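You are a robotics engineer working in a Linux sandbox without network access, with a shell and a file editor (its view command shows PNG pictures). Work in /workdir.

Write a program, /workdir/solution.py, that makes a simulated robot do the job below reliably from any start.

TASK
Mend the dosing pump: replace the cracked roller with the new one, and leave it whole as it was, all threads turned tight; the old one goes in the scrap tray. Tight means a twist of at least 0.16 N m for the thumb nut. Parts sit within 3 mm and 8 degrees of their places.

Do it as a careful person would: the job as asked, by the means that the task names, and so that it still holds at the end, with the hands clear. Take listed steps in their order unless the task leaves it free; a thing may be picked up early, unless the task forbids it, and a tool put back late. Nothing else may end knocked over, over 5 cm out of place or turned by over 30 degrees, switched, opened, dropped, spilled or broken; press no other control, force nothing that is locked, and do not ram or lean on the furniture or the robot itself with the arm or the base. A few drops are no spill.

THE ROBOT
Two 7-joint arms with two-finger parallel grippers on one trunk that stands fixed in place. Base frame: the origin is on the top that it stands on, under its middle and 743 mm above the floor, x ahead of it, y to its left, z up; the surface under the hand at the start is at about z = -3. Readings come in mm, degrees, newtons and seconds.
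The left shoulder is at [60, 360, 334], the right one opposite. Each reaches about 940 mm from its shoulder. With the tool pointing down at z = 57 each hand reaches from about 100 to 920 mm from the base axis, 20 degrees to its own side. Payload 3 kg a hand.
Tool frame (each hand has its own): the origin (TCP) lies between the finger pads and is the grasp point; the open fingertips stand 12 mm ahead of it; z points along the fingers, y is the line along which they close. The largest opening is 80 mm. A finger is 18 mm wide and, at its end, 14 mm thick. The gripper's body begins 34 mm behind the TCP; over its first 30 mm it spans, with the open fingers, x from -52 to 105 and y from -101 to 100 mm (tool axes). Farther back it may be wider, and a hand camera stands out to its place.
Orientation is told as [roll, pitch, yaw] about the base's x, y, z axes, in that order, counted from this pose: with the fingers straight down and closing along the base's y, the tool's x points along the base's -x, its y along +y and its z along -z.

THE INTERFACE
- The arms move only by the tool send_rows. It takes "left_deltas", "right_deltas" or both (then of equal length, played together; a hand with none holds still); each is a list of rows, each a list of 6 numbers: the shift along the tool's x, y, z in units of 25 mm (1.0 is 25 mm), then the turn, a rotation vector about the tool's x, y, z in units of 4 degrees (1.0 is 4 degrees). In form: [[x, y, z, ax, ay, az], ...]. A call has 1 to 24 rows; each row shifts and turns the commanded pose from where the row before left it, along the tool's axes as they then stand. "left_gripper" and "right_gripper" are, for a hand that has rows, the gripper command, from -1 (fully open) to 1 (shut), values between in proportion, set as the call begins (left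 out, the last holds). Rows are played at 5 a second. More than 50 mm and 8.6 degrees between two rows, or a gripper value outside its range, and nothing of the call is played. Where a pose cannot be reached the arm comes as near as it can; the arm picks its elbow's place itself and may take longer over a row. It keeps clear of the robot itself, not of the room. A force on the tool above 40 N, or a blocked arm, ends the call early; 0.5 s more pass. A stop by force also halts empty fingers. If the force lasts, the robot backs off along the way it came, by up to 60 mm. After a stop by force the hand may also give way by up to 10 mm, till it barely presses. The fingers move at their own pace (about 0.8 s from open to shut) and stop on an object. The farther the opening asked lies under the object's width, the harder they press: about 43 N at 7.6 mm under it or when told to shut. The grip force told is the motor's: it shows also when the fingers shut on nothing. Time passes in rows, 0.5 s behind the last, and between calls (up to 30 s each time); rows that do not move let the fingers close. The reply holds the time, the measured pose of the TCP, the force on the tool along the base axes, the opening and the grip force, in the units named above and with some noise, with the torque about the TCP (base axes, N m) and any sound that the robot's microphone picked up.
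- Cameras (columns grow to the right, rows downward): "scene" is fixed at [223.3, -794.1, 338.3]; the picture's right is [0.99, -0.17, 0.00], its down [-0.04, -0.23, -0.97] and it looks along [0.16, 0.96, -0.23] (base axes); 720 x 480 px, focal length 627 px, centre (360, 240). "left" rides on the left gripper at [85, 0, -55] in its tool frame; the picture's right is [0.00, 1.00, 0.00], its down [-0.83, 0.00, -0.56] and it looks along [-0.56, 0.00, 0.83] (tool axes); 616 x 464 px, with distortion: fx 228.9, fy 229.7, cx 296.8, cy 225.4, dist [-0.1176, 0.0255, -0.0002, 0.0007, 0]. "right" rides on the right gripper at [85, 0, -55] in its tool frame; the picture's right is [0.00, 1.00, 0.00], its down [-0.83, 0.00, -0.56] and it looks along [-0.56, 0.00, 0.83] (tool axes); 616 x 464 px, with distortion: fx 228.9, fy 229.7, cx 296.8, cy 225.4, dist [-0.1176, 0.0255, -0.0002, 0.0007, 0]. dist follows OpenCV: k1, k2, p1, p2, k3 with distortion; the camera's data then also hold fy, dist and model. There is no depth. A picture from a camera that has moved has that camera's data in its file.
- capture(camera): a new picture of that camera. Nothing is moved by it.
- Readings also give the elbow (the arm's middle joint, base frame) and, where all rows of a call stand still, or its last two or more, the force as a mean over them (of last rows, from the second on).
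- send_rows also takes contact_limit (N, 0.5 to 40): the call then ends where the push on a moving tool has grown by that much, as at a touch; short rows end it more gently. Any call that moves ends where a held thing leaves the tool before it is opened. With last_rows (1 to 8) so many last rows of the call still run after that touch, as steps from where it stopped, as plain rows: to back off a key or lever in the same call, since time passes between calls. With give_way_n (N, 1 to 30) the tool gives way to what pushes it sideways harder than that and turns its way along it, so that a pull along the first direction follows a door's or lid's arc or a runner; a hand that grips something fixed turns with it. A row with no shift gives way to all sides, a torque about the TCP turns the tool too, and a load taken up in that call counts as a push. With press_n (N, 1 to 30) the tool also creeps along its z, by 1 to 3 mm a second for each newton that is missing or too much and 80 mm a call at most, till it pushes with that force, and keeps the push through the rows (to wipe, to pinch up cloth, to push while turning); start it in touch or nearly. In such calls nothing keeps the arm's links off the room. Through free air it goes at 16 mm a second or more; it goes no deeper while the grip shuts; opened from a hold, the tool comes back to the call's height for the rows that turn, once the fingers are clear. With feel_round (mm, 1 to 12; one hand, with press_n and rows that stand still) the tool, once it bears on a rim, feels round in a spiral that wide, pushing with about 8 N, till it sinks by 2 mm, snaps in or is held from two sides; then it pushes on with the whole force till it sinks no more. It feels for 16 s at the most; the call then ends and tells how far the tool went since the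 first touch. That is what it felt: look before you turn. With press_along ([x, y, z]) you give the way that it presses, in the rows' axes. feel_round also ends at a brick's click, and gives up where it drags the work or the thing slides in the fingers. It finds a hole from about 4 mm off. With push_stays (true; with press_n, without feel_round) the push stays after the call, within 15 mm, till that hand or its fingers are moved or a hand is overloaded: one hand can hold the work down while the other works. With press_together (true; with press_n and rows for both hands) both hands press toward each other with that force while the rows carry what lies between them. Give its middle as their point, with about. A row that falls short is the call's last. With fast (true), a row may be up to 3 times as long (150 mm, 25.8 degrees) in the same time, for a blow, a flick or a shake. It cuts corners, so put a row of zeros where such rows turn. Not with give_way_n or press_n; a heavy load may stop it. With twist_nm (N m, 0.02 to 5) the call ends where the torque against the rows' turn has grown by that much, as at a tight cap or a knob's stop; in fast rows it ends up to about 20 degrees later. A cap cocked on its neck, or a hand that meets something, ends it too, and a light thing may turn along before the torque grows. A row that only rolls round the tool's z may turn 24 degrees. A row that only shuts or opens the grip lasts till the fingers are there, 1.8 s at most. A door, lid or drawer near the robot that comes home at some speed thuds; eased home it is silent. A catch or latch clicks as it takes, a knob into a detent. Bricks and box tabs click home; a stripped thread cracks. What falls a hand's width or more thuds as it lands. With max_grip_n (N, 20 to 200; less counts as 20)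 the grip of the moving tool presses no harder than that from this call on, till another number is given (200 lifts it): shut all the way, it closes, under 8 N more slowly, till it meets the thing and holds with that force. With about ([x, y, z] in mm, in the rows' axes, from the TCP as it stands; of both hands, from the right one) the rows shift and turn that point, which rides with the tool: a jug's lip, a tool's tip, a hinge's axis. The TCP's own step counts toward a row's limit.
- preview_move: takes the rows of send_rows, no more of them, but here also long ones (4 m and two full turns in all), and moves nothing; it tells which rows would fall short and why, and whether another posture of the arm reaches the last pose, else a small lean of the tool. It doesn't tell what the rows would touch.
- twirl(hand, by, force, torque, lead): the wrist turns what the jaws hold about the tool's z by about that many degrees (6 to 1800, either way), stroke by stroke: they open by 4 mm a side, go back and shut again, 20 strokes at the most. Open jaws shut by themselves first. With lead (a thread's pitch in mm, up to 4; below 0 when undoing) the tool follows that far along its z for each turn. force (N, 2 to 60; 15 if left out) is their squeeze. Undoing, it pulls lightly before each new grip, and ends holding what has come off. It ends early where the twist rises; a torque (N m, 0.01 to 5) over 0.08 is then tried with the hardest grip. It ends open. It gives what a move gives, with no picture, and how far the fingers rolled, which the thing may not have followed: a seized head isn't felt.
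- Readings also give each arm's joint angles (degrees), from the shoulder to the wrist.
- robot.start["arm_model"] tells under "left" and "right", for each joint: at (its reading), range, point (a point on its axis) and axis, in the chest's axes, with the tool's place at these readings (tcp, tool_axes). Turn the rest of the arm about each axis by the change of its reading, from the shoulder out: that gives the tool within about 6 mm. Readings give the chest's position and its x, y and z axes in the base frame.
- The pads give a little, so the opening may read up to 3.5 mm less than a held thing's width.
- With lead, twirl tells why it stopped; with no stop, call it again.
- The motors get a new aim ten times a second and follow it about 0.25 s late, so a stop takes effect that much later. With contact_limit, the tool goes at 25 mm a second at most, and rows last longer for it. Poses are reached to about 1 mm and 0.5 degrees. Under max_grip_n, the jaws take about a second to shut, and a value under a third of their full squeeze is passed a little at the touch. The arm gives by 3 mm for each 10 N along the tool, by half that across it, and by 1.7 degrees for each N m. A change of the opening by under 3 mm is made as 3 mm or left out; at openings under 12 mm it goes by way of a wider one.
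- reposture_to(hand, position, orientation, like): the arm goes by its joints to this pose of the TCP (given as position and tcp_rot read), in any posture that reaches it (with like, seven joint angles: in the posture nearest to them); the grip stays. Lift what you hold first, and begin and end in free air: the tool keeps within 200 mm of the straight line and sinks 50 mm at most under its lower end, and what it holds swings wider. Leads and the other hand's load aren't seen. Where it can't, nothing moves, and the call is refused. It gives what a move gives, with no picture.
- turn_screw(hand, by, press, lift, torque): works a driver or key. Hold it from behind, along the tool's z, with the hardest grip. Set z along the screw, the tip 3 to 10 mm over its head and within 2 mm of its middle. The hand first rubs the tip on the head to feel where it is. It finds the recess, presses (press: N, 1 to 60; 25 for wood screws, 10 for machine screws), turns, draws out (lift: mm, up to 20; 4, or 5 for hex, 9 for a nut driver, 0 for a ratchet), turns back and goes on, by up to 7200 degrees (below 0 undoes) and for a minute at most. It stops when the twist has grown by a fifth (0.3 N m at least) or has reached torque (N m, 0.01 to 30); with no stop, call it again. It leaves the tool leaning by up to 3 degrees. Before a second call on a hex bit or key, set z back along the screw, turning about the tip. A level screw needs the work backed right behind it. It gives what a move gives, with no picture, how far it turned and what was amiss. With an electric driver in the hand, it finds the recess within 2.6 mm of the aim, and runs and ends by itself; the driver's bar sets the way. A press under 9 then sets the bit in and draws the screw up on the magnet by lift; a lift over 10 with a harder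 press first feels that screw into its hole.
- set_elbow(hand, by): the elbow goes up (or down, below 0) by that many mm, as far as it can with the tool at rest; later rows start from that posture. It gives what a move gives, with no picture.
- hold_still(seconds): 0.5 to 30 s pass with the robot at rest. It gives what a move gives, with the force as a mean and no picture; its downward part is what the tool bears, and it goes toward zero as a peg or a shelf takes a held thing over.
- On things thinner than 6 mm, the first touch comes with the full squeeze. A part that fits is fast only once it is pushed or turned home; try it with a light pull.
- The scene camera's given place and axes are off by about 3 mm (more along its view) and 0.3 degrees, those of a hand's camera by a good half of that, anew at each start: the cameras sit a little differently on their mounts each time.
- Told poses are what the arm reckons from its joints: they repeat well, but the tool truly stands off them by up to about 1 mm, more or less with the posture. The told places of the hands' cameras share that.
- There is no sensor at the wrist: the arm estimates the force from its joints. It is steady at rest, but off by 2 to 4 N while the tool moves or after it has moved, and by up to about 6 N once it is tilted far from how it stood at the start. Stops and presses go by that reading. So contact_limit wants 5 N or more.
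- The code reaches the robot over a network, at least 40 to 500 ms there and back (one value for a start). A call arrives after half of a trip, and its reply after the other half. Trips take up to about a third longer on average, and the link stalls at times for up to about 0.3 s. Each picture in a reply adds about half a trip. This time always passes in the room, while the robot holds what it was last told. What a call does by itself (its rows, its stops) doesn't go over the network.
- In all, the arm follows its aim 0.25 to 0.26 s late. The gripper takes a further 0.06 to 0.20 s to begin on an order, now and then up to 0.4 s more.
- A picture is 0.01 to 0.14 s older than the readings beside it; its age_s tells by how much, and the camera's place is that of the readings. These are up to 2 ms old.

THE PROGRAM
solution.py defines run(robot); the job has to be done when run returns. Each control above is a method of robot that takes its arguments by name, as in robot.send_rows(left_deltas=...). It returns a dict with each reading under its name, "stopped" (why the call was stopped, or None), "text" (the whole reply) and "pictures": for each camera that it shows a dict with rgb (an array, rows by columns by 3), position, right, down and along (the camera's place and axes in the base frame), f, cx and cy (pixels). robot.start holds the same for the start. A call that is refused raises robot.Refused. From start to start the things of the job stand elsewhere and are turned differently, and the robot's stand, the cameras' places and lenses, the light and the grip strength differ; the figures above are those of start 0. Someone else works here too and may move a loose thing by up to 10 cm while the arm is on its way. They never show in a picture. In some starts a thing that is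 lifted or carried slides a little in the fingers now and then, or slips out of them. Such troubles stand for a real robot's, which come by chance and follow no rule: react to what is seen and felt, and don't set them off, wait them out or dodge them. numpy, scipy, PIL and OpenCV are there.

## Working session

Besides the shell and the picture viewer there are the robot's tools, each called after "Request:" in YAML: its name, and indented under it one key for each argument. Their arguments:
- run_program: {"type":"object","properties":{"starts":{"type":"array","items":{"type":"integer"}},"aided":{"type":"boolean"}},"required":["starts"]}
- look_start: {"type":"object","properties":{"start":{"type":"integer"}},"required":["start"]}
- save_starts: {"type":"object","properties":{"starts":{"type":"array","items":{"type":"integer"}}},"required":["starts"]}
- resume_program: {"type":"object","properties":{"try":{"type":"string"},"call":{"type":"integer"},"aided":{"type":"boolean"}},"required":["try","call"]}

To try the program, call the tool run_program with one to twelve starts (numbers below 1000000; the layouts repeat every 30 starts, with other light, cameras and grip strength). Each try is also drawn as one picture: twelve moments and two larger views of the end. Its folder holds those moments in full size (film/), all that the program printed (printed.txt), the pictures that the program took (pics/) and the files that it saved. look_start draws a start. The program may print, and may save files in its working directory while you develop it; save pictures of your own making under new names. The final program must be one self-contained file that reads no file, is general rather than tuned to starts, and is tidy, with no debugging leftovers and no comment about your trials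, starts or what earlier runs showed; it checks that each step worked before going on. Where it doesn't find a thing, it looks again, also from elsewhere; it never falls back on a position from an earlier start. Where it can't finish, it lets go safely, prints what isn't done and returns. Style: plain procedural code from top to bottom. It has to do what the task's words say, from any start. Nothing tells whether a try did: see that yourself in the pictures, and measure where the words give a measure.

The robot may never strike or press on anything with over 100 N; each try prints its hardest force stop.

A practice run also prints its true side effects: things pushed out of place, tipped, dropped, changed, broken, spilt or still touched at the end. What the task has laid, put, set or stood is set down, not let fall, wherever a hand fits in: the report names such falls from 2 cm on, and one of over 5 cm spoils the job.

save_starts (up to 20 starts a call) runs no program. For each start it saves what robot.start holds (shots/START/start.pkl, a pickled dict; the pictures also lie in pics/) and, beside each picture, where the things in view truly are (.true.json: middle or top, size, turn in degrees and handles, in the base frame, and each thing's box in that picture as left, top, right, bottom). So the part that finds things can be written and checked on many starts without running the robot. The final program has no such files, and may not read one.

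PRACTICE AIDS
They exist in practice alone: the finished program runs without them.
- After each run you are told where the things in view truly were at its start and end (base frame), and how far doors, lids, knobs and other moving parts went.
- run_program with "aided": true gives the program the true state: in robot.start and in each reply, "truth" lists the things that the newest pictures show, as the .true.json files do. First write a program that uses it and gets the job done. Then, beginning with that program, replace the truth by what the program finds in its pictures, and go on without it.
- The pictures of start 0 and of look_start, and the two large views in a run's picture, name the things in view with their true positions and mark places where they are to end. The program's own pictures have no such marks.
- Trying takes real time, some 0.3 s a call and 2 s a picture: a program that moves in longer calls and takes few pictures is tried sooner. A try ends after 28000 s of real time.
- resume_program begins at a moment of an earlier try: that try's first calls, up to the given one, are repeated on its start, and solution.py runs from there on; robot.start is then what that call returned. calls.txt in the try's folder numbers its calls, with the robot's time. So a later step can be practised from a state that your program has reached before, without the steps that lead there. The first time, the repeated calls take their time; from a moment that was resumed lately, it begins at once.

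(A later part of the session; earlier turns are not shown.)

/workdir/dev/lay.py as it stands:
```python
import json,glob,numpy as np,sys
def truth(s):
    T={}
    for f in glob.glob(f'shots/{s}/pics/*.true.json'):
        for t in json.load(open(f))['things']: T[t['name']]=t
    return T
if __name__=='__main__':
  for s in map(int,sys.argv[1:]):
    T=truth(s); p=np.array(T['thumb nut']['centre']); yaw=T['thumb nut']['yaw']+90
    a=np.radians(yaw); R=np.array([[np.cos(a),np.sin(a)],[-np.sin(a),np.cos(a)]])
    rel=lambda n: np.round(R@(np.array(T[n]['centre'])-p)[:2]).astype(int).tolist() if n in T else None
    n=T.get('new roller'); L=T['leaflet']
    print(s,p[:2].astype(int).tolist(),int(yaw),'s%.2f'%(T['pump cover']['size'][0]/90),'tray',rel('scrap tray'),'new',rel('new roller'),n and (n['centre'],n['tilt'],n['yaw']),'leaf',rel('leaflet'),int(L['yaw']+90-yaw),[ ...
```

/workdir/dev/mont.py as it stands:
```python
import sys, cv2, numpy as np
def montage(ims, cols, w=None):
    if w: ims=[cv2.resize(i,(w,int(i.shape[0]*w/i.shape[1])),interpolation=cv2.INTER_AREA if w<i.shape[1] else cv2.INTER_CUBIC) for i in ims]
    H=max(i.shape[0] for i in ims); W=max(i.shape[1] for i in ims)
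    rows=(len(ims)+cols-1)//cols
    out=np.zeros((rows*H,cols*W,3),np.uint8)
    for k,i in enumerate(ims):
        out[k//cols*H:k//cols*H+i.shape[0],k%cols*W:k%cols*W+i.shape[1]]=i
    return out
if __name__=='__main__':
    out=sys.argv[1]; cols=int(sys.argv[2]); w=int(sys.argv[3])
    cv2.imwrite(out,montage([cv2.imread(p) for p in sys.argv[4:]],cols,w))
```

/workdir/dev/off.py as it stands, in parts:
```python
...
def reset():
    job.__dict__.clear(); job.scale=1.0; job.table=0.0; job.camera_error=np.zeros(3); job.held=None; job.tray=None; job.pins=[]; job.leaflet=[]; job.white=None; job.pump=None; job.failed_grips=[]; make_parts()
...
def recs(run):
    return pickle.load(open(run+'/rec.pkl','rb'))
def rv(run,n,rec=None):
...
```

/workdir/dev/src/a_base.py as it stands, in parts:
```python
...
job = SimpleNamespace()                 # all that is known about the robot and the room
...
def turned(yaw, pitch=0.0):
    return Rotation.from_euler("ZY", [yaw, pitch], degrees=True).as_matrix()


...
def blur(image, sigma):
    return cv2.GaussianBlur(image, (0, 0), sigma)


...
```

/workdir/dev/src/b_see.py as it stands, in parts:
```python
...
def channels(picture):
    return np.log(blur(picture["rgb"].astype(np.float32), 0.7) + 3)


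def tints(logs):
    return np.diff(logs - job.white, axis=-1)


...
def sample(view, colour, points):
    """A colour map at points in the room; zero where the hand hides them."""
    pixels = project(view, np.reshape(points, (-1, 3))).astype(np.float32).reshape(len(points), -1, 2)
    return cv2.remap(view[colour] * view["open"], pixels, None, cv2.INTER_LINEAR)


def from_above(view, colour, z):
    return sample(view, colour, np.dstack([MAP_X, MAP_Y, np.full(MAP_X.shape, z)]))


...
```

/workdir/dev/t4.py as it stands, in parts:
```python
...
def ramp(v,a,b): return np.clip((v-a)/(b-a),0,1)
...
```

```bash
cd /workdir/dev && cat > t16.py <<'E'
exec(open('off.py').read())
for run in sys.argv[1:]:
    reset(); rec=recs(run)
    for n in (1,2,3,4):
        v=rv(run,n,rec); T=v['truth']; c=np.array(T['thumb nut']['centre']); yaw=T['thumb nut']['yaw']+90; sc=T['pump cover']['size'][0]/90
        table=c[2]-95.5*sc; t=blur(tints(channels(v)),0.8); v['t0']=t[...,0].copy(); v['t1']=t[...,1].copy()
        pts=np.array([[c[0],c[1],table+49.5*sc]+turned(yaw)@[x,y,0] for x in (-50,-45,45,50) for y in (-64,-58,58,64)])[None]
        box=[np.median(sample(v,k,pts)) for k in ('t0','t1','light','table')]
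        pts=np.array([[c[0],c[1],table]+turned(yaw)@[x,y,0] for x in np.linspace(-60,60,6) for y in (-120,-150,-180)])[None]
        tab=[np.median(sample(v,k,pts)) for k in ('t0','t1','light','table')]
        print(run[-7:],n,job.table_tint.round(2),'white',t[410:450,100:500].mean((0,1)).round(2),'box',np.round(box,2),'table',np.round(tab,2))
E
python t16.py runs/025_start{18,12,10}
```

```text
start18 1 [0.16 0.04] white [0. 0.] box [0.03 0.02 0.01 0.11] table [0.16 0.06 0.09 1.  ]
start18 2 [0.16 0.04] white [-0.   -0.01] box [0.03 0.01 0.12 0.12] table [0.16 0.05 0.14 1.  ]
start18 3 [0.16 0.04] white [-0.01 -0.01] box [ 0.07  0.04 -0.13  0.52] table [0.16 0.05 0.03 1.  ]
start18 4 [0.16 0.04] white [ 0. -0.] box [ 0.06  0.03 -0.25  0.47] table [0.16 0.06 0.04 1.  ]
start12 1 [0.15 0.04] white [ 0. -0.] box [0.03 0.04 0.09 0.09] table [0.16 0.05 0.12 1.  ]
start12 2 [0.15 0.04] white [-0. -0.] box [0.02 0.03 0.22 0.06] table [0.15 0.04 0.12 1.  ]
start12 3 [0.15 0.04] white [-0.01 -0.  ] box [ 0.04  0.05 -0.08  0.27] table [0.15 0.04 0.02 1.  ]
start12 4 [0.15 0.04] white [-0.  0.] box [ 0.04  0.05 -0.11  0.22] table [0.16 0.04 0.04 1.  ]
start10 1 [0.16 0.02] white [-0.  0.] box [ 0.04  0.09 -0.21  0.  ] table [0.18 0.01 0.09 1.  ]
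start10 2 [0.16 0.02] white [-0. -0.] box [ 0.02  0.06 -0.09  0.  ] table [0.17 0.01 0.09 1.  ]
start10 3 [0.16 0.02] white [-0.01 -0.01] box [ 0.03  0.07 -0.28  0.  ] table [ 0.17  0.01 -0.03  1.  ]
start10 4 [0.16 0.02] white [-0.   -0.01] box [ 0.03  0.08 -0.32  0.02] table [ 0.18  0.01 -0.05  1.  ]
```

```bash
cd /workdir/dev && python - <<'E'
exec(open('off.py').read())
ims=[]
for run in ['runs/025_start%d'%s for s in (18,12,10,2,6,15)]+['runs/023_start0','runs/023_start5','runs/018_start13']:
    reset(); rec=recs(run); views=[rv(run,n,rec) for n in (1,2,3,4)]
    bare = np.max([blur(from_above(view, "table", job.table), 0.7) for view in views], 0)
    ims.append(np.dstack([(ramp(bare,a,b)*255).astype(np.uint8) for a,b in ((0.7,0.4),(0.85,0.6),(0.95,0.75))]))
cv2.imwrite('m.png',montage(ims,3))
E
```

```text
(no output)
```

View /workdir/dev/m.png

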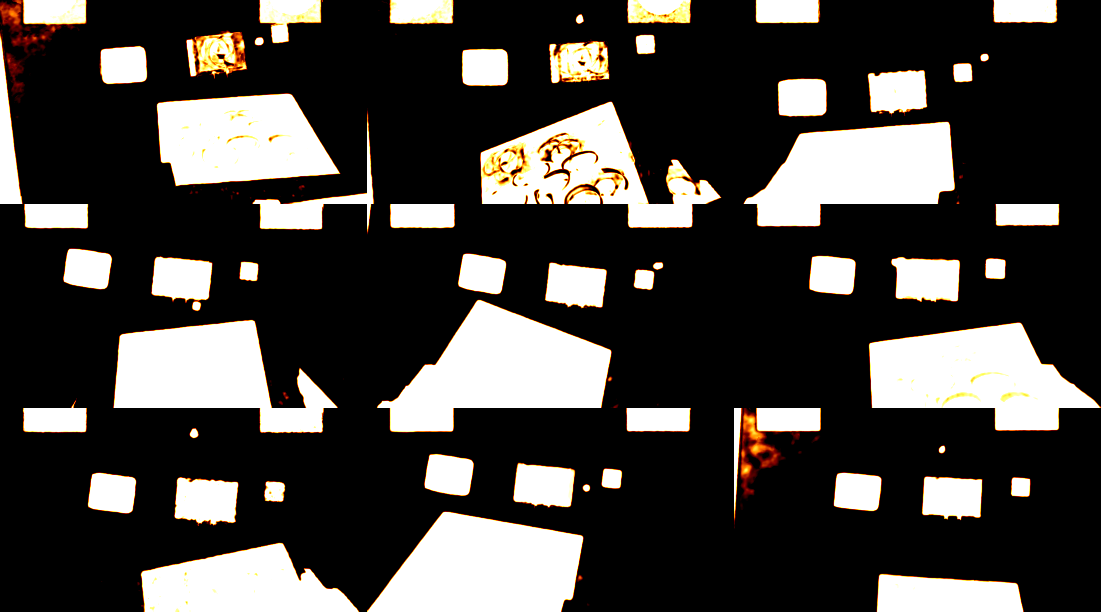

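```bash
cd /workdir; ls; ls -la dev dev/src; cat dev/src/a_base.py
```

```text
dev
pics
runs
shots
solution.py
start0
dev:
total 224
drwxr-xr-x 3 agent agent  4096 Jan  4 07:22 .
drwxr-xr-x 7 agent agent  4096 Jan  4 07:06 ..
-rw-r--r-- 1 agent agent   911 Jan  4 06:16 build.py
-rw-r--r-- 1 agent agent   551 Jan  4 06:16 ed.py
-rw-r--r-- 1 agent agent  2436 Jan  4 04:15 fit0.py
-rw-r--r-- 1 agent agent  1256 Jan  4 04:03 geo.py
-rw-r--r-- 1 agent agent   804 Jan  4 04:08 lay.py
-rwxr-xr-x 1 agent agent   411 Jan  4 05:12 lg.sh
-rw-r--r-- 1 agent agent  3268 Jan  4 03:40 lib0.py
-rw-r--r-- 1 agent agent  3033 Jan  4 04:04 lib1.py
-rw-r--r-- 1 agent agent 91804 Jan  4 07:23 m.png
-rw-r--r-- 1 agent agent   632 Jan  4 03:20 mont.py
-rw-r--r-- 1 agent agent  2235 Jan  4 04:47 off.py
-rw-r--r-- 1 agent agent   716 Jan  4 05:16 resume.py
lrwxrwxrwx 1 agent agent     7 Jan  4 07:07 runs -> ../runs
lrwxrwxrwx 1 agent agent     8 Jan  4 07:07 shots -> ../shots
-rw-r--r-- 1 agent agent   639 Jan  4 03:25 show.py
-rw-r--r-- 1 agent agent   539 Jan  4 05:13 slides.py
drwxr-xr-x 2 agent agent  4096 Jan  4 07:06 src
-rw-r--r-- 1 agent agent  1020 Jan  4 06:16 sumr.py
-rw-r--r-- 1 agent agent   713 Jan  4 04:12 t1.py
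-rw-r--r-- 1 agent agent   957 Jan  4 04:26 t10.py
-rw-r--r-- 1 agent agent   402 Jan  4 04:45 t11.py
-rw-r--r-- 1 agent agent   705 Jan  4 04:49 t12.py
-rw-r--r-- 1 agent agent   764 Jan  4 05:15 t13.py
-rw-r--r-- 1 agent agent   478 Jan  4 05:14 t14.py
-rw-r--r-- 1 agent agent  1031 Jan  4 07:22 t15.py
-rw-r--r-- 1 agent agent   904 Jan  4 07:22 t16.py
-rw-r--r-- 1 agent agent  1578 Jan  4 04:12 t2.py
-rw-r--r-- 1 agent agent   897 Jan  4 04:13 t3.py
-rw-r--r-- 1 agent agent   897 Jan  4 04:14 t4.py
-rw-r--r-- 1 agent agent  1109 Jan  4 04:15 t5.py
-rw-r--r-- 1 agent agent   978 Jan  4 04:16 t6.py
-rw-r--r-- 1 agent agent  1956 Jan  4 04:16 t7.py
-rw-r--r-- 1 agent agent  1055 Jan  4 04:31 t8.py
-rw-r--r-- 1 agent agent   437 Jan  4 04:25 t9.py

dev/src:
total 84
drwxr-xr-x 2 agent agent  4096 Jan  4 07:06 .
drwxr-xr-x 3 agent agent  4096 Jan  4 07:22 ..
-rw-r--r-- 1 agent agent  9638 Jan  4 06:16 a_base.py
-rw-r--r-- 1 agent agent 14786 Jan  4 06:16 b_see.py
-rw-r--r-- 1 agent agent 10297 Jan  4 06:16 c_move.py
-rw-r--r-- 1 agent agent 10417 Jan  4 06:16 d_hand.py
-rw-r--r-- 1 agent agent 14383 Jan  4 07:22 e_job.py
-rw-r--r-- 1 agent agent  5332 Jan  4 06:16 z_harness.py
"""Replace the cracked roller of the dosing pump.

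The left arm does the job, guided by its hand camera, while the right arm is parked.
Cover, thumb nut and rotor plate come off and are laid on the table, the cracked roller
goes into the scrap tray, the new one onto its pin, and the pump is put together again.

Lengths are in mm, angles in degrees. The sizes given here are nominal: they are
multiplied by a scale that is measured by touch, from the table to the top of the cover.
"""
import contextlib
import itertools
import re
from types import SimpleNamespace

import cv2
import numpy as np
from scipy.optimize import minimize
from scipy.spatial.transform import Rotation

AXES = np.eye(3)
UP = AXES[2]
TOOL_DOWN = np.diag([-1.0, 1.0, -1.0])
STILL = [0.0] * 6

SHOULDER = np.array([60.0, 360.0, 0.0])
CAMERA = np.array([85.0, 0.0, -55.0])   # in the tool's axes
FINGERTIP = 12.0                        # ahead of the TCP
WRIST = 207.0                           # behind the TCP
WRIST_RADIUS, WRIST_X = 308.0, 140.0    # the arm is cramped with its wrist nearer to the shoulder or the trunk
YAW_RANGE = (-200.0, 40.0)              # what the wrist allows
PITCH_RANGE = (-30.0, 45.0)             # what the hand's body allows close to the table
BODY_ROW = 380                          # below this row a picture shows the gripper's body

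BOX_TOP, RING_TOP, PIN_TOP, STUD_TOP, COVER_TOP = 49.5, 60.0, 81.0, 97.0, 110.0
PIN_CIRCLE = 18.5
THREAD_PITCH = 1.25
NUT_TORQUE = 0.25                       # N m; tight is 0.16
LEAFLET_LEAN = 61.0

SURE = dict(dark=0.4, yellow=0.4, red=0.5, brown=0.4, pale=0.6)   # the likeness from which a part counts as seen

CELL = 3.0                              # of the map of the table
MAP_X, MAP_Y = np.meshgrid(np.arange(90, 700, CELL), np.arange(-520, 580, CELL), indexing="ij")

job = SimpleNamespace()                 # all that is known about the robot and the room


class Trouble(Exception):
    """A step didn't work out."""


class OutOfReach(Trouble):
    """The arm has fallen short of a pose."""


# ---------------------------------------------------------------- geometry

def norm(vector):
    return float(np.linalg.norm(vector))


def wrap(angle, about=0.0, period=360.0):
    return (angle - about + period / 2) % period - period / 2 + about


def heading(vector):
    return float(np.degrees(np.arctan2(vector[1], vector[0])))


def toward(angle):
    return np.array([np.cos(np.radians(angle)), np.sin(np.radians(angle)), 0.0])


def tilt_of(axis):
    return float(np.degrees(np.arccos(np.clip(axis[2], -1, 1))))


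def turned(yaw, pitch=0.0):
    return Rotation.from_euler("ZY", [yaw, pitch], degrees=True).as_matrix()


def tool_axes(yaw, pitch):
    """A positive pitch raises the camera's side of the hand."""
    return turned(yaw, pitch) @ TOOL_DOWN


def at_height(point, z):
    return np.array([point[0], point[1], z], float)


def ramp(values, zero, one):
    return np.clip((values - zero) / (one - zero), 0, 1)


def blur(image, sigma):
    return cv2.GaussianBlur(image, (0, 0), sigma)


# ---------------------------------------------------------------- the parts

def disc(radius, low, high, shade=1.0, end_shade=None, at=(0, 0)):
    """A round piece of a part, with the shades that it has in the part's colour map."""
    angles = np.linspace(0, 2 * np.pi, 36, endpoint=False)
    return prism(radius * np.c_[np.cos(angles), np.sin(angles)] + at, low, high, shade, end_shade)


def prism(outline, low, high, shade=1.0, end_shade=None):
    corners = np.c_[np.tile(outline, (2, 1)), np.repeat([low, high], len(outline))]
    return corners, shade, shade if end_shade is None else end_shade


def make_part(name, colour, pieces, body, width, tip, seat_height):
    """The origin of a part is the middle of the cylinder that it is gripped by.

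    pieces: how it looks, from the bottom up. body: the cylinders (radius, low, high) that it fills.
    width: the opening that the jaws read on it. tip: where the fingertips stand along its axis.
    seat_height: of its origin over the table when it is fitted.
    """
    return SimpleNamespace(name=name, colour=colour, pieces=pieces, body=body, width=width, tip=tip,
                           seat_height=seat_height, foot=-body[0][1], radius=max(body)[0],
                           p=None, R=AXES, grip_yaw=0.0, fitted=False, seat=None, seat_yaw=0.0, seat_grip_yaw=0.0)


def make_roller(name, colour, side_shade):
    pieces = [disc(3.4, -11, -11, 0), disc(10, -11, 11, side_shade, 1), disc(3.4, 11, 11, 0)]
    return make_part(name, colour, pieces, [(10, -11, 11)], 18.4, 0.0, 64.0)


def make_parts():
    arms = []
    for angle in (0, 120, 240):
        along, across = PIN_CIRCLE * toward(angle)[:2], 5.3 * toward(angle + 90)[:2]
        arms += [prism([across, -across, along - across, along + across], -7.5, -3.5),
                 disc(7.3, -7.5, -3.3, at=along), disc(3.3, -3.3, -3.3, 0, at=along)]
    job.cover = make_part("cover", "dark", [disc(45, -13, -13, -0.3), disc(10, -12, -6), disc(14.15, -6, 6)],
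                          [(45, -72.5, -12), (14.5, -12, 6)], 27.9, -10.5, 122.0)
    job.nut = make_part("thumb nut", "yellow", [disc(6.5, -7.5, -2.3), disc(14.3, -2.3, 7.5)],
                        [(6.5, -7.5, -2.3), (14.5, -2.3, 7.5)], 27.9, -5.5, 95.5)
    job.plate = make_part("rotor plate", "red", arms + [disc(11, -7.5, 6.5)],
                          [(26, -7.5, -3), (11, -3, 7.5)], 20.5, -1.1, 82.5)
    job.old = make_roller("cracked roller", "brown", 1.0)
    job.new = make_roller("new roller", "pale", 0.65)
    job.bore = SimpleNamespace(colour="hole", pieces=[disc(3.4, 11, 11)])
    job.parts = [job.cover, job.nut, job.plate, job.old, job.new]


def height(nominal):
    return job.table + nominal * job.scale


def lowest(part, R):
    """How far the part reaches under its origin in the attitude R."""
    upright = R[2, 2]
    return job.scale * max(radius * np.sqrt(max(0, 1 - upright ** 2)) - min(low * upright, high * upright)
                           for radius, low, high in part.body)


# ---------------------------------------------------------------- room to move

def block(middle, R, half):
    """An obstacle: a box by its three half sizes, or a cylinder by its radius and half height."""
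    return np.asarray(middle, float), R, np.asarray(half, float)


def standing(place, yaw, half, top):
    return block(at_height(place, (job.table + top) / 2), turned(yaw), [*half, (top - job.table) / 2])


def part_blocks(part):
    return [block(part.p + part.R[:, 2] * job.scale * (low + high) / 2, part.R,
                  job.scale * np.array([radius, (high - low) / 2])) for radius, low, high in part.body]


def pump_blocks():
    if job.pump is None:
        return []
    s, yaw = job.scale, job.pump_yaw
    return [standing(job.pump, yaw, [58 * s, 73 * s], height(BOX_TOP)),
            standing(job.pump, yaw, [59 * s, 88 * s], height(4)),
            standing(job.pump + 64 * s * toward(yaw), yaw, [9, 18], height(BOX_TOP)),
            standing(job.pump, yaw, [42 * s], height(RING_TOP)),
            standing(job.pump, yaw, [29 * s], height(PIN_TOP)),
            standing(job.pump, yaw, [5], height(STUD_TOP))]


def tray_blocks():
    walls = []
    for side in range(4):
        yaw, half = job.tray.yaw + 90 * side, np.roll(job.tray.half, side)
        walls.append(standing(job.tray.p + (half[0] - 3) * toward(yaw), yaw, [5, half[1] + 2], height(28)))
    return walls


def obstacles(but=None):
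    blocks = pump_blocks() + job.leaflet + (tray_blocks() if job.tray else [])
    for part in job.parts:
        if part.p is not None and part is not but and part is not job.held:
            blocks += part_blocks(part)
    return blocks


def gap(points, blocks):
    """The least distance from the points to the blocks; negative inside."""
    least = np.inf
    for middle, R, half in blocks:
        local = np.abs((np.atleast_2d(points) - middle) @ R)
        if len(half) == 2:
            local = np.c_[np.hypot(local[:, 0], local[:, 1]), local[:, 2]]
        local = local - half
        least = min(least, (np.linalg.norm(np.maximum(local, 0), axis=1) + np.minimum(local.max(1), 0)).min())
    return least


def finger_boxes(opening):
    inner = opening / 2
    return [((-9, 9), (side * inner, side * (inner + thick)), span) for side in (-1, 1)
            for thick, span in ((14, (-9, FINGERTIP)), (21, (-17, -9)), (27, (-36, -17)))]


def hand_points(opening):
    """Points on the skin of the hand and wrist, in the tool's axes."""
    boxes = finger_boxes(opening) + [((-23, 23), (-101, 101), (-55, -35)), ((-33, 33), (-101, 101), (-112, -55)),
                                     ((-52, -25), (-15, 15), (-85, -47)), ((33, 106), (-14, 14), (-90, -54)),
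                                     ((-46, 46), (-46, 46), (-240, -112))]
    points = []
    for spans in boxes:
        step = 12 if spans[2][1] > -55 else 25
        grid = np.stack(np.meshgrid(*[np.linspace(a, b, int(abs(b - a) / step) + 2) for a, b in spans]), -1)
        skin = np.ones(grid.shape[:3], bool)
        skin[1:-1, 1:-1, 1:-1] = False
        points.append(grid[skin])
    return np.vstack(points)


def held_points():
    """Points on the rims of the part in the hand, in the tool's axes."""
    rims = np.vstack([disc(*cylinder)[0][::2] for cylinder in job.held.body])
    return job.scale * rims @ job.hold.R.T + job.hold.p


def placed(points, pose):
    p, yaw, pitch = pose
    return points @ tool_axes(yaw, pitch).T + p


def in_sight(eye, point, margin=0.0):
    return gap(np.linspace(point, eye, 60), pump_blocks() + job.leaflet) > margin
```

```bash
cd /workdir; cat dev/src/b_see.py
```

```text
# ---------------------------------------------------------------- pictures

def channels(picture):
    return np.log(blur(picture["rgb"].astype(np.float32), 0.7) + 3)


def tints(logs):
    return np.diff(logs - job.white, axis=-1)


def learn_colours(picture):
    """Takes white from the gripper's body, and the table's tint from a picture that is mostly table."""
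    logs = channels(picture)
    job.white = logs[410:450, 100:500].mean((0, 1))
    job.white -= job.white.mean()
    job.table_tint = np.median(tints(logs[:200]), (0, 1))


def make_view(picture, R, opening):
    """Adds colour maps, from 0 to 1, to a picture."""
    logs = channels(picture)
    red, green, blue = (logs - job.white).transpose(2, 0, 1)
    table = ramp(np.linalg.norm(blur(tints(logs), 0.8) - job.table_tint, axis=2) / norm(job.table_tint), 0.85, 0.3)
    light = np.log(np.exp(logs).mean(2))
    light -= np.median(light[:BODY_ROW][table[:BODY_ROW] >= np.percentile(table[:BODY_ROW], 85)])
    view = dict(picture, tool=R, table=table, light=light, warmth=red - green,
                yellow=ramp(green - blue, 0.3, 0.7) * ramp(red - green, 0.75, 0.55),
                red=ramp(red - green, 0.45, 0.8),
                brown=ramp(red - green, 0.05, 0.25) * ramp(red - green, 0.9, 0.6)
                * ramp(green - blue - 1.4 * (red - green), 0.35, 0.05),
                dark=ramp(light, 0.3, -0.9),
                hole=ramp(light - blur(light, 5), 0, -0.7),
                pale=0.7 * ramp(light, -0.1, 1.1) + 0.3 * (1 - table))
    view["open"] = np.ones(light.shape, np.float32)
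    view["open"][BODY_ROW:] = 0
    for _, across, along in finger_boxes(opening + 1):
        face = np.array(list(itertools.product([9], across, along)))
        pixels = project(view, (face - CAMERA) @ R.T + picture["position"])
        cv2.fillConvexPoly(view["open"], cv2.convexHull(pixels.round().astype(np.int32)), 0)
    return view


def eye_of(view):
    return view["position"] + view["tool"] @ job.camera_error


def project(view, points):
    rays = np.atleast_2d(points) - eye_of(view)
    depth = np.maximum(rays @ view["along"], 1.0)
    x, y = np.clip(rays @ view["right"] / depth, -3, 3), np.clip(rays @ view["down"] / depth, -3, 3)
    k1, k2, p1, p2, k3 = view["dist"]
    r2 = x * x + y * y
    radial = 1 + r2 * (k1 + r2 * (k2 + r2 * k3))
    return np.c_[view["f"] * (x * radial + 2 * p1 * x * y + p2 * (r2 + 2 * x * x)) + view["cx"],
                 view["fy"] * (y * radial + p1 * (r2 + 2 * y * y) + 2 * p2 * x * y) + view["cy"]]


def ray_through(view, pixel):
    lens = np.array([[view["f"], 0, view["cx"]], [0, view["fy"], view["cy"]], [0, 0, 1]])
    x, y = cv2.undistortPointsIter(np.array([[pixel]], float), lens, np.array(view["dist"], float), None, None,
                                   (cv2.TERM_CRITERIA_COUNT, 30, 0))[0, 0]
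    ray = x * np.array(view["right"]) + y * np.array(view["down"]) + view["along"]
    return ray / norm(ray)


def sample(view, colour, points):
    """A colour map at points in the room; zero where the hand hides them."""
    pixels = project(view, np.reshape(points, (-1, 3))).astype(np.float32).reshape(len(points), -1, 2)
    return cv2.remap(view[colour] * view["open"], pixels, None, cv2.INTER_LINEAR)


def from_above(view, colour, z):
    return sample(view, colour, np.dstack([MAP_X, MAP_Y, np.full(MAP_X.shape, z)]))


def peaks(response, count, apart):
    """The places and values of the highest peaks in a map of the table."""
    response, found = response.copy(), []
    for _ in range(count):
        cell = np.unravel_index(response.argmax(), response.shape)
        found.append((np.array([MAP_X[cell], MAP_Y[cell], 0.0]), float(response[cell])))
        response[np.hypot(MAP_X - MAP_X[cell], MAP_Y - MAP_Y[cell]) < apart] = -np.inf
    return found


def patch(yaw, along, across):
    """A filter for maps of the table: the mean over a turned rectangle."""
    reach = np.ceil(np.hypot(np.abs(along).max(), np.abs(across).max()) / CELL)
    x, y = CELL * np.mgrid[-reach:reach + 1, -reach:reach + 1]
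    u, v, _ = np.tensordot(turned(yaw).T, [x, y, 0 * x], 1)
    inside = (u >= along[0]) & (u <= along[1]) & (v >= across[0]) & (v <= across[1])
    return (inside / inside.sum()).astype(np.float32)


def mean_over(image, yaw, along, across):
    return cv2.filter2D(image, -1, patch(yaw, along, across), borderType=cv2.BORDER_REPLICATE)


# ---------------------------------------------------------------- matching parts with pictures

def window(part, view, p, R, margin):
    """The rows and columns that the part covers, or None if it is out of the picture."""
    pixels = project(view, job.scale * np.vstack([piece[0] for piece in part.pieces]) @ R.T + p)
    size = (view["open"].shape[1], BODY_ROW)
    low, high = np.clip([pixels.min(0) - margin, pixels.max(0) + margin], 0, size).astype(int)
    middle = project(view, p)[0]
    if min(*middle, *(size - middle)) < 5 or not view["open"][int(middle[1]), int(middle[0])]:
        return None
    return slice(low[1], high[1]), slice(low[0], high[0])


def edges(image):
    return blur(image, 0.7) - blur(image, 2.5)


def sketch(part, view, p, R, area):
    """The edges that the part would show in its colour map."""
    rows, columns = area
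    size = (columns.stop - columns.start, rows.stop - rows.start)
    canvas = np.zeros((3 * size[1], 3 * size[0]), np.float32)
    level = (eye_of(view) - p) @ R[:, 2] / job.scale
    for corners, shade, end_shade in part.pieces[::1 if level > 0 else -1]:
        pixels = project(view, job.scale * corners @ R.T + p) - (columns.start, rows.start)
        pixels = (16 * (3 * pixels + 1)).round().astype(np.int32)
        cv2.fillConvexPoly(canvas, cv2.convexHull(pixels), shade, shift=4)
        if end_shade != shade and not corners[0, 2] < level < corners[-1, 2]:
            cv2.fillConvexPoly(canvas, np.split(pixels, 2)[int(level > 0)], end_shade, shift=4)
    return edges(cv2.resize(canvas, size, interpolation=cv2.INTER_AREA)) * view["open"][area]


def edges_seen(view, colour):
    if colour + " edges" not in view:
        view[colour + " edges"] = edges(view[colour]) * view["open"]
    return view[colour + " edges"]


def likeness(part, view, p, R):
    """How well the picture shows the part in that pose, up to 1."""
    area = window(part, view, p, R, 8)
    if area is None:
        return 0.0
    drawn, seen = sketch(part, view, p, R, area), edges_seen(view, part.colour)[area]
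    near = np.minimum(blur(np.abs(drawn), 1.5) / 0.05, 1)
    return float((drawn * seen).sum() / np.sqrt((drawn ** 2).sum() * (near * (seen ** 2 + 4e-4)).sum() + 1e-9))


def line_of_sight(part, view, p, R, reach):
    """The ray to the part's origin, searched for within reach of p."""
    area = window(part, view, p, R, 5)
    if area is None:
        return None
    pad = int(reach * view["f"] / norm(p - eye_of(view))) + 1
    seen = np.pad(edges_seen(view, part.colour), pad)
    seen = seen[area[0].start:area[0].stop + 2 * pad, area[1].start:area[1].stop + 2 * pad]
    shift = cv2.minMaxLoc(cv2.matchTemplate(seen, sketch(part, view, p, R, area), cv2.TM_CCORR))[3]
    return ray_through(view, project(view, p)[0] + shift - pad)


def triangulate(part, views, p, R, reach):
    """Where the lines of sight meet; where they leave it open, the height of p is kept."""
    normal, target = np.diag([1e-6, 1e-6, 0.004]), np.diag([1e-6, 1e-6, 0.004]) @ p
    for view in views:
        ray = line_of_sight(part, view, p, R, reach)
        if ray is not None:
            across = AXES - np.outer(ray, ray)
            normal, target = normal + across, target + across @ eye_of(view)
    return np.linalg.solve(normal, target)


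def climb(score, count):
    """The highest score near zero, for arguments that matter in steps of about one."""
    best = np.zeros(count)
    for size in (1.0, 0.4):
        simplex = best + size * np.vstack([np.zeros(count), np.eye(count)])
        best = minimize(lambda u: -score(u), best, method="Nelder-Mead",
                        options=dict(initial_simplex=simplex, xatol=0.04, fatol=1, maxfev=60 * count)).x
    return best


def refine(part, views, p, R, shifts, turns=()):
    """The best pose near (p, R) by the given shifts and turns, and its likeness in each view."""
    shifts, turns = np.reshape(shifts, (-1, 3)), np.reshape(turns, (-1, 3))

    def pose(u):
        turn = Rotation.from_rotvec(4 * u[len(shifts):] @ turns, degrees=True).as_matrix()
        return p + u[:len(shifts)] @ shifts, turn @ R

    best = climb(lambda u: sum(likeness(part, view, *pose(u)) for view in views), len(shifts) + len(turns))
    return *pose(best), [likeness(part, view, *pose(best)) for view in views]


def attitudes(part):
    """The ways in which a loose part may rest."""
    yaw = heading(part.R[:, 0]) if part.R[2, 2] > 0.7 else part.seat_yaw
    if part is job.plate:
        return [turned(yaw + turn) for turn in range(-60, 60, 15)]
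    return [turned(yaw)] + [turned(way, 90) for way in range(0, 360 if part is job.cover else 180, 30)]


def rough_poses(part, views, place, support, reach):
    """(likeness, p, R) for each attitude of a part near that place, the best first."""
    poses = []
    for R in attitudes(part):
        p = triangulate(part, views, at_height(place, support + lowest(part, R)), R, reach)
        poses.append((np.mean([likeness(part, view, p, R) for view in views]), p, R))
    return sorted(poses, key=lambda pose: -pose[0])


def exact_pose(part, views, place, support, reach):
    """(p, R, likeness in each view) of a part near that place."""
    fits = []
    for _, p, R in rough_poses(part, views, place, support, reach)[:2]:
        turns = R.T if part is job.plate else R.T[:2]
        fits.append(refine(part, views, p, R, AXES, turns))
    p, R, likes = max(fits, key=lambda fit: sum(fit[2]))
    if R[2, 2] < 0 and len(part.body) == 1:
        R = R @ TOOL_DOWN
    return p, R, likes


def support_at(place):
    """The height of what a part would lie on."""
    return height(BOX_TOP) if gap(at_height(place, height(25)), pump_blocks()[:1]) < 0 else job.table


def sightings(part, views):
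    """The places where the pictures seem to show a loose part, the likeliest first."""
    size = min(part.width, 22) / CELL
    others = [pin for pin in job.pins if part is job.new and norm(pin - part.seat) > 1]
    seeds, found = [], []
    for view, support, rise in itertools.product(views, (job.table, height(BOX_TOP)), {part.foot, part.radius}):
        plan = from_above(view, part.colour, support + rise)
        for place, _ in peaks(blur(plan, 0.25 * size) - blur(plan, size), 14, 25):
            point = at_height(place, support + rise)
            if support_at(place) == support and in_sight(eye_of(view), point) and \
                    all(norm(point - seed) > 10 for seed in seeds):
                seeds.append(point)
    for seed in seeds:
        seen = [view for view in views if in_sight(eye_of(view), seed) and window(part, view, seed, AXES, 0)]
        if not seen:
            continue
        like, p, R = rough_poses(part, seen, seed, support_at(seed), 8)[0]
        resting = -12 < p[2] - lowest(part, R) - support_at(p) < 25
        if like > 0.4 and resting and all(norm(p - pin) > 12 for pin in others):
            found.append((like * min(len(seen), 3) ** 0.3, p))
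    places = []
    for _, p in sorted(found, key=lambda item: -item[0]):
        if all(norm(p - other) > 20 for other in places):
            places.append(p)
    return places


# ---------------------------------------------------------------- the things that stand on the table

def map_table(views):
    """Marks where the bare table is seen in any of the pictures."""
    bare = np.max([blur(from_above(view, "table", job.table), 0.7) for view in views], 0)
    job.taken = ramp(bare, 0.7, 0.4).astype(np.float32)


def find_pump(views):
    """Looks for the pump's footprint with the cover's knob over it. Tells whether it was found."""
    yaws = np.arange(-30, 31, 3)
    fits = np.array([2.3 * mean_over(job.taken, yaw, (-58, 58), (-86, 86))
                     - 2.3 * mean_over(job.taken, yaw, (-80, 80), (-108, 108)) for yaw in yaws])
    found = []
    for place, value in peaks(fits.max(0), 3, 80):
        p = triangulate(job.cover, views, at_height(place, height(job.cover.seat_height)), AXES, 20)
        like = np.mean(sorted(likeness(job.cover, view, p, AXES) for view in views)[-3:])
        if value > 0.5 and like > 0.3 and abs(p[2] - height(job.cover.seat_height)) < 30:
            found.append((like + value, p))
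    if found:
        job.cover.p = max(found, key=lambda item: item[0])[1]
        job.pump = at_height(job.cover.p, 0)
        near = np.hypot(MAP_X - job.pump[0], MAP_Y - job.pump[1]) < 10
        job.pump_yaw = float(yaws[fits[:, near].max(1).argmax()])
    return bool(found)


def find_leaflet():
    """The leaflet's foot is the long straight end of the bare table behind the pump; it leans back from there."""
    behind = MAP_X > job.pump[0] + 75
    feet = []
    for yaw in np.arange(-40, 41, 2):
        step = mean_over(job.taken, yaw, (1, 12), (-180, 180)) - mean_over(job.taken, yaw, (-12, -1), (-180, 180))
        feet.append((*peaks(step * behind, 1, 0)[0], yaw))
    place, value, yaw = max(feet, key=lambda foot: foot[1])
    job.leaflet = []
    if value > 0.5:
        along = np.arange(-330, 331, CELL)
        line = place + 8 * toward(yaw) + along[:, None] * toward(yaw + 90)
        cells = ((line[:, 1::-1] - (MAP_Y[0, 0], MAP_X[0, 0])) / CELL).astype(np.float32)[None]
        bare = along[cv2.remap(job.taken, cells, None, cv2.INTER_LINEAR)[0] < 0.5]
        right, left = max(bare[bare < -150], default=-330), min(bare[bare > 150], default=330)
        R = turned(yaw, -LEAFLET_LEAN)
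        foot = at_height(place, job.table + 10) + (left + right) / 2 * toward(yaw + 90)
        job.leaflet = [block(foot + R @ [160, 0, -100], R, [175, (left - right) / 2, 100])]


def find_tray(views):
    """Looks for the yellow scrap tray. Tells whether it was found."""
    seen = np.sum([from_above(view, "open", height(14)) for view in views], 0)
    yellow = np.sum([from_above(view, "yellow", height(14)) for view in views], 0) > 0.5 * np.maximum(seen, 1)
    outlines = cv2.findContours(yellow.astype(np.uint8), cv2.RETR_EXTERNAL, cv2.CHAIN_APPROX_NONE)[0]
    if not outlines:
        return False
    (column, row), size, angle = cv2.minAreaRect(max(outlines, key=cv2.contourArea))
    half = (np.array(size) + 1) * CELL / 2
    if half.min() < 38 or half.max() > 80:
        return False
    job.tray = SimpleNamespace(p=np.array([MAP_X[0, 0] + row * CELL, MAP_Y[0, 0] + column * CELL, 0]),
                               yaw=90 - angle, half=half)
    return True
```

```bash
cd /workdir; cat dev/src/c_move.py
```

```text
# ---------------------------------------------------------------- moving the arm

def measured(hand="left"):
    R = Rotation.from_euler("xyz", job.reply[hand + "_tcp_rot"], degrees=True).as_matrix() @ TOOL_DOWN
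    return np.array(job.reply[hand + "_position"], float), R


def rebase():
    """Goes on from the measured pose instead of the commanded one."""
    job.p, job.R = measured()
    yaw, job.pitch, _ = Rotation.from_matrix(job.R @ TOOL_DOWN).as_euler("ZYX", degrees=True)
    job.yaw = wrap(yaw, job.reply["left_joint angles"][6] + heading(job.p - SHOULDER))


def take_in(reply):
    """Keeps track of the hand and of the part in it. Returns why the call was stopped, if it was."""
    job.reply, stopped, part = reply, reply["stopped"] or "", job.held
    short = "out of reach" in reply["text"]
    if stopped or short:
        rebase()
    if part:
        p, R = measured()
        part.p, part.R = p + R @ job.hold.p, R @ job.hold.R
        if "left the tool" in stopped or reply["left_width"] < 0.6 * part.width:
            job.held, part.p = None, at_height(part.p, support_at(part.p) + part.foot)
            raise Trouble(f"the {part.name} has slipped out of the fingers")
    if short:
        raise OutOfReach("the arm falls short of its aim")
    return stopped


def route(start, end, step, turn=7.5):
    """Poses (p, yaw, pitch) from start to end, on a line that bends round the shoulder."""
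    ends = []
    for p, yaw, pitch in (start, end):
        ends.append(np.array([norm((p - SHOULDER)[:2]), heading(p - SHOULDER), p[2], yaw, pitch]))
    change = ends[1] - ends[0]
    length = norm([change[0], max(ends[0][0], ends[1][0]) * np.radians(change[1]), change[2]])
    count = int(max(1, np.ceil(length / step), np.ceil(norm(change[3:]) / turn)))
    return [(at_height(SHOULDER + radius * toward(bearing), z), yaw, pitch)
            for radius, bearing, z, yaw, pitch in np.linspace(*ends, count + 1)]


def rows_through(p, R, poses):
    rows = []
    for next_p, yaw, pitch in poses:
        next_R = tool_axes(yaw, pitch)
        turn = Rotation.from_matrix(R.T @ next_R).as_rotvec(degrees=True)
        rows.append(np.r_[R.T @ (next_p - p) / 25, turn / 4].tolist())
        p, R = next_p, next_R
    return rows


def play(poses, **options):
    for first in range(0, len(poses), 24):
        some = poses[first:first + 24]
        rows = rows_through(job.p, job.R, some)
        job.p, job.yaw, job.pitch = some[-1]
        job.R = tool_axes(job.yaw, job.pitch)
        stopped = take_in(job.robot.send_rows(left_deltas=rows, **options))
        if stopped:
            return stopped
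    return ""


def move(p, yaw=None, pitch=None, step=30.0, **options):
    """Moves in a line. Returns why it was stopped, if it was."""
    end = (p, job.yaw if yaw is None else yaw, job.pitch if pitch is None else pitch)
    return play(route((job.p, job.yaw, job.pitch), end, step)[1:], **options)


def move_freely(p, yaw=None, pitch=None, step=30.0):
    if move(p, yaw, pitch, step):
        raise Trouble("the arm has met something on its way")


def settle(p, yaw, pitch):
    """Moves to a pose nearby and corrects what the arm has missed it by."""
    move_freely(p, yaw, pitch, 12)
    for _ in range(3):
        here, R = measured()
        if norm((here - p)[:2]) < 0.4 and abs(here[2] - p[2]) < 0.8 and norm(R - tool_axes(yaw, pitch)) < 0.015:
            break
        if norm(here - p) > 5:
            raise Trouble("the arm is held off its aim")
        rebase()
        move_freely(p, yaw, pitch)


def carried_points():
    points = hand_points(job.reply["left_width"])
    return np.vstack([points, held_points()]) if job.held else points


def clear_height(poses, z, margin):
    """The least height of the TCP, from z upward, at which the hand has room in all these poses."""
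    points, blocks = carried_points(), obstacles()
    cloud = np.vstack([placed(points, (at_height(p, 0), yaw, pitch)) for p, yaw, pitch in poses])
    z = max(z, job.table + margin - cloud[:, 2].min())
    while gap(cloud + z * UP, blocks) < margin:
        z += 6
    return z


def slack(pose):
    """How far the wrist keeps from where the arm is cramped."""
    wrist = placed(-WRIST * UP, pose)
    return min(norm((wrist - SHOULDER)[:2]) - WRIST_RADIUS, wrist[0] - WRIST_X)


def way_to(pose, step, turn):
    """Up, across and down to the pose, over all that is in the way and round where the arm is cramped."""
    here = (job.p, job.yaw, job.pitch)
    level = [here, pose]
    if min(map(slack, route(here, pose, 15))) < min(0, slack(here), slack(pose)) - 5:
        level[1:1] = [(p + max(0, 430 - norm((p - SHOULDER)[:2])) * toward(heading(p - SHOULDER)), yaw, pitch)
                      for p, yaw, pitch in level]
    z = clear_height(sum((route(a, b, 15) for a, b in zip(level, level[1:])), []), max(job.p[2], pose[0][2]), 12)
    corners = [here] + [(at_height(p, z), yaw, pitch) for p, yaw, pitch in level] + [pose]
    return [route(a, b, step, turn)[1:] for a, b in zip(corners, corners[1:])
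            if norm(a[0] - b[0]) + abs(a[1] - b[1]) + abs(a[2] - b[2]) > 0.01]


def follow(legs):
    for leg in legs:
        if play(leg):
            raise Trouble("the arm has met something on its way")


def straighten_arm():
    """The arm's spare joint drifts as it moves about. This untwists it, high over the table."""
    follow(way_to((np.array([330.0, 30.0, 350.0]), 0, 0), 35, 7.5))
    take_in(job.robot.reposture_to(hand="left", position=job.p.tolist(), orientation=[0, 0, 0],
                                   like=[50, -10, 0, 130, 0, 60, 50]))
    rebase()


def travel(p, yaw, pitch):
    if abs(job.reply["left_joint angles"][2]) > 40 and not job.held:
        straighten_arm()
    follow(way_to((p, yaw, pitch), 22 if job.held else 35, 7.5))


def reachable(*poses):
    """Whether the arm reaches the poses, one after the other, and can rise from the last one."""
    p, yaw, pitch = poses[-1]
    asked = [*poses, (at_height(p, job.table + 80), yaw, pitch), (at_height(p, job.table + 150), yaw, pitch)]
    way = sum(way_to(poses[0], 70, 25), [])[-18:]
    text = job.robot.preview_move(left_deltas=rows_through(job.p, job.R, way + asked))["text"]
    short = re.search(r"fall short: row ([^(]*)", text)
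    return not short or max(map(int, re.findall(r"\d+", short.group(1)))) <= len(way)


def feel_down(z, expected, limit=6.0):
    """Lowers the hand toward z till it touches. A stop well above the expected height has to repeat to count."""
    for _ in range(2):
        if not move(at_height(job.p, z), step=2, contact_limit=limit):
            return False
        if job.p[2] < expected + 2:
            break
        limit += 2
    return True


def press(newtons, rows=8):
    """Pushes along the tool with that force."""
    take_in(job.robot.send_rows(left_deltas=[STILL] * rows, press_n=newtons))
    rebase()


def set_jaws(opening):
    take_in(job.robot.send_rows(left_deltas=[STILL], left_gripper=1 - opening / 40))


def opening_for(part):
    return part.width * job.scale + 14


def let_go():
    part, job.held = job.held, None
    set_jaws(opening_for(part))


def park_right_arm():
    p, R = measured("right")
    lifted, aside = p + 60 * UP, np.array([350.0, -560.0, 520.0])
    way = np.vstack([np.linspace(p, lifted, 3)[1:], np.linspace(lifted, aside, 22)[1:]])
    job.reply = job.robot.send_rows(right_deltas=rows_through(p, R, [(point, 0, 0) for point in way]))


# ---------------------------------------------------------------- looking

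def look():
    picture = job.robot.capture(camera="left")["pictures"]["left"]
    if job.white is None:
        learn_colours(picture)
    return make_view(picture, measured()[1], job.reply["left_width"])


def stance(place):
    """A yaw and pitch in which the arm can hold the camera over that place."""
    lean = np.clip((420 - norm((place - SHOULDER)[:2])) / 180, 0, 1)
    return lean * np.clip(heading(place - SHOULDER), -60, 60), lean * 30


def look_from(eye, yaw, pitch):
    """A picture with the camera as near to that place as there is room and reach for."""
    p = eye - tool_axes(yaw, pitch) @ CAMERA
    with contextlib.suppress(OutOfReach):
        travel(at_height(p, clear_height([(p, yaw, pitch)], p[2], 15)), yaw, pitch)
    return look()


def look_closely(point, distance=130.0):
    """Two pictures from the sides and one from straight above."""
    yaw, pitch = stance(point)
    above = point + distance * UP
    eyes = [above + 65 * toward(yaw + side) for side in (90, -90, 0, 45, -45)]
    eyes.sort(key=lambda eye: not in_sight(eye, point + 0.15 * (eye - point), 10))
    return [look_from(eye, yaw, pitch) for eye in eyes[:2] + [above]]


def look_over_table(wider=False):
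    """Pictures of the whole work area from high above."""
    places = [(400, 200), (520, 50), (400, -100), (290, 30)]
    if wider:
        places = [(330, 380), (540, 330), (580, 0), (520, -250), (330, -230)]
    views = []
    for place in places:
        travel(at_height(place, 345), 0, 20)
        views.append(look())
    return views


def pin_down(part, point):
    """Looks at a point from close by and, if the part is there, notes its pose. Tells whether it is."""
    views = look_closely(point)
    support = max(support_at(point), point[2] - max(part.foot, part.radius) - 3)
    p, R, likes = exact_pose(part, views, point, support, 14)
    if np.median(likes) < SURE[part.colour] or likes[-1] < 0.7 * SURE[part.colour]:
        return False
    if tilt_of(R[:, 2]) < 7:
        R = turned(heading(R[:, 0]))
        resting = support_at(p) + part.foot * job.scale
        p = at_height(p, resting) if abs(p[2] - resting) < 2.5 else p
    part.p, part.R = p, R
    return True


def locate(part):
    """Finds a loose part: first where it was last, then round about, then all over the table."""
    if part.p is not None and pin_down(part, part.p):
        return
    last, part.p = part.p, None
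    for attempt in range(0 if last is not None else 1, 3):
        views = look_closely(at_height(last, job.table), 290) if attempt == 0 else look_over_table(attempt == 2)
        for point in sightings(part, views)[:3]:
            if pin_down(part, point):
                return
    raise Trouble(f"the {part.name} is nowhere to be seen")
```

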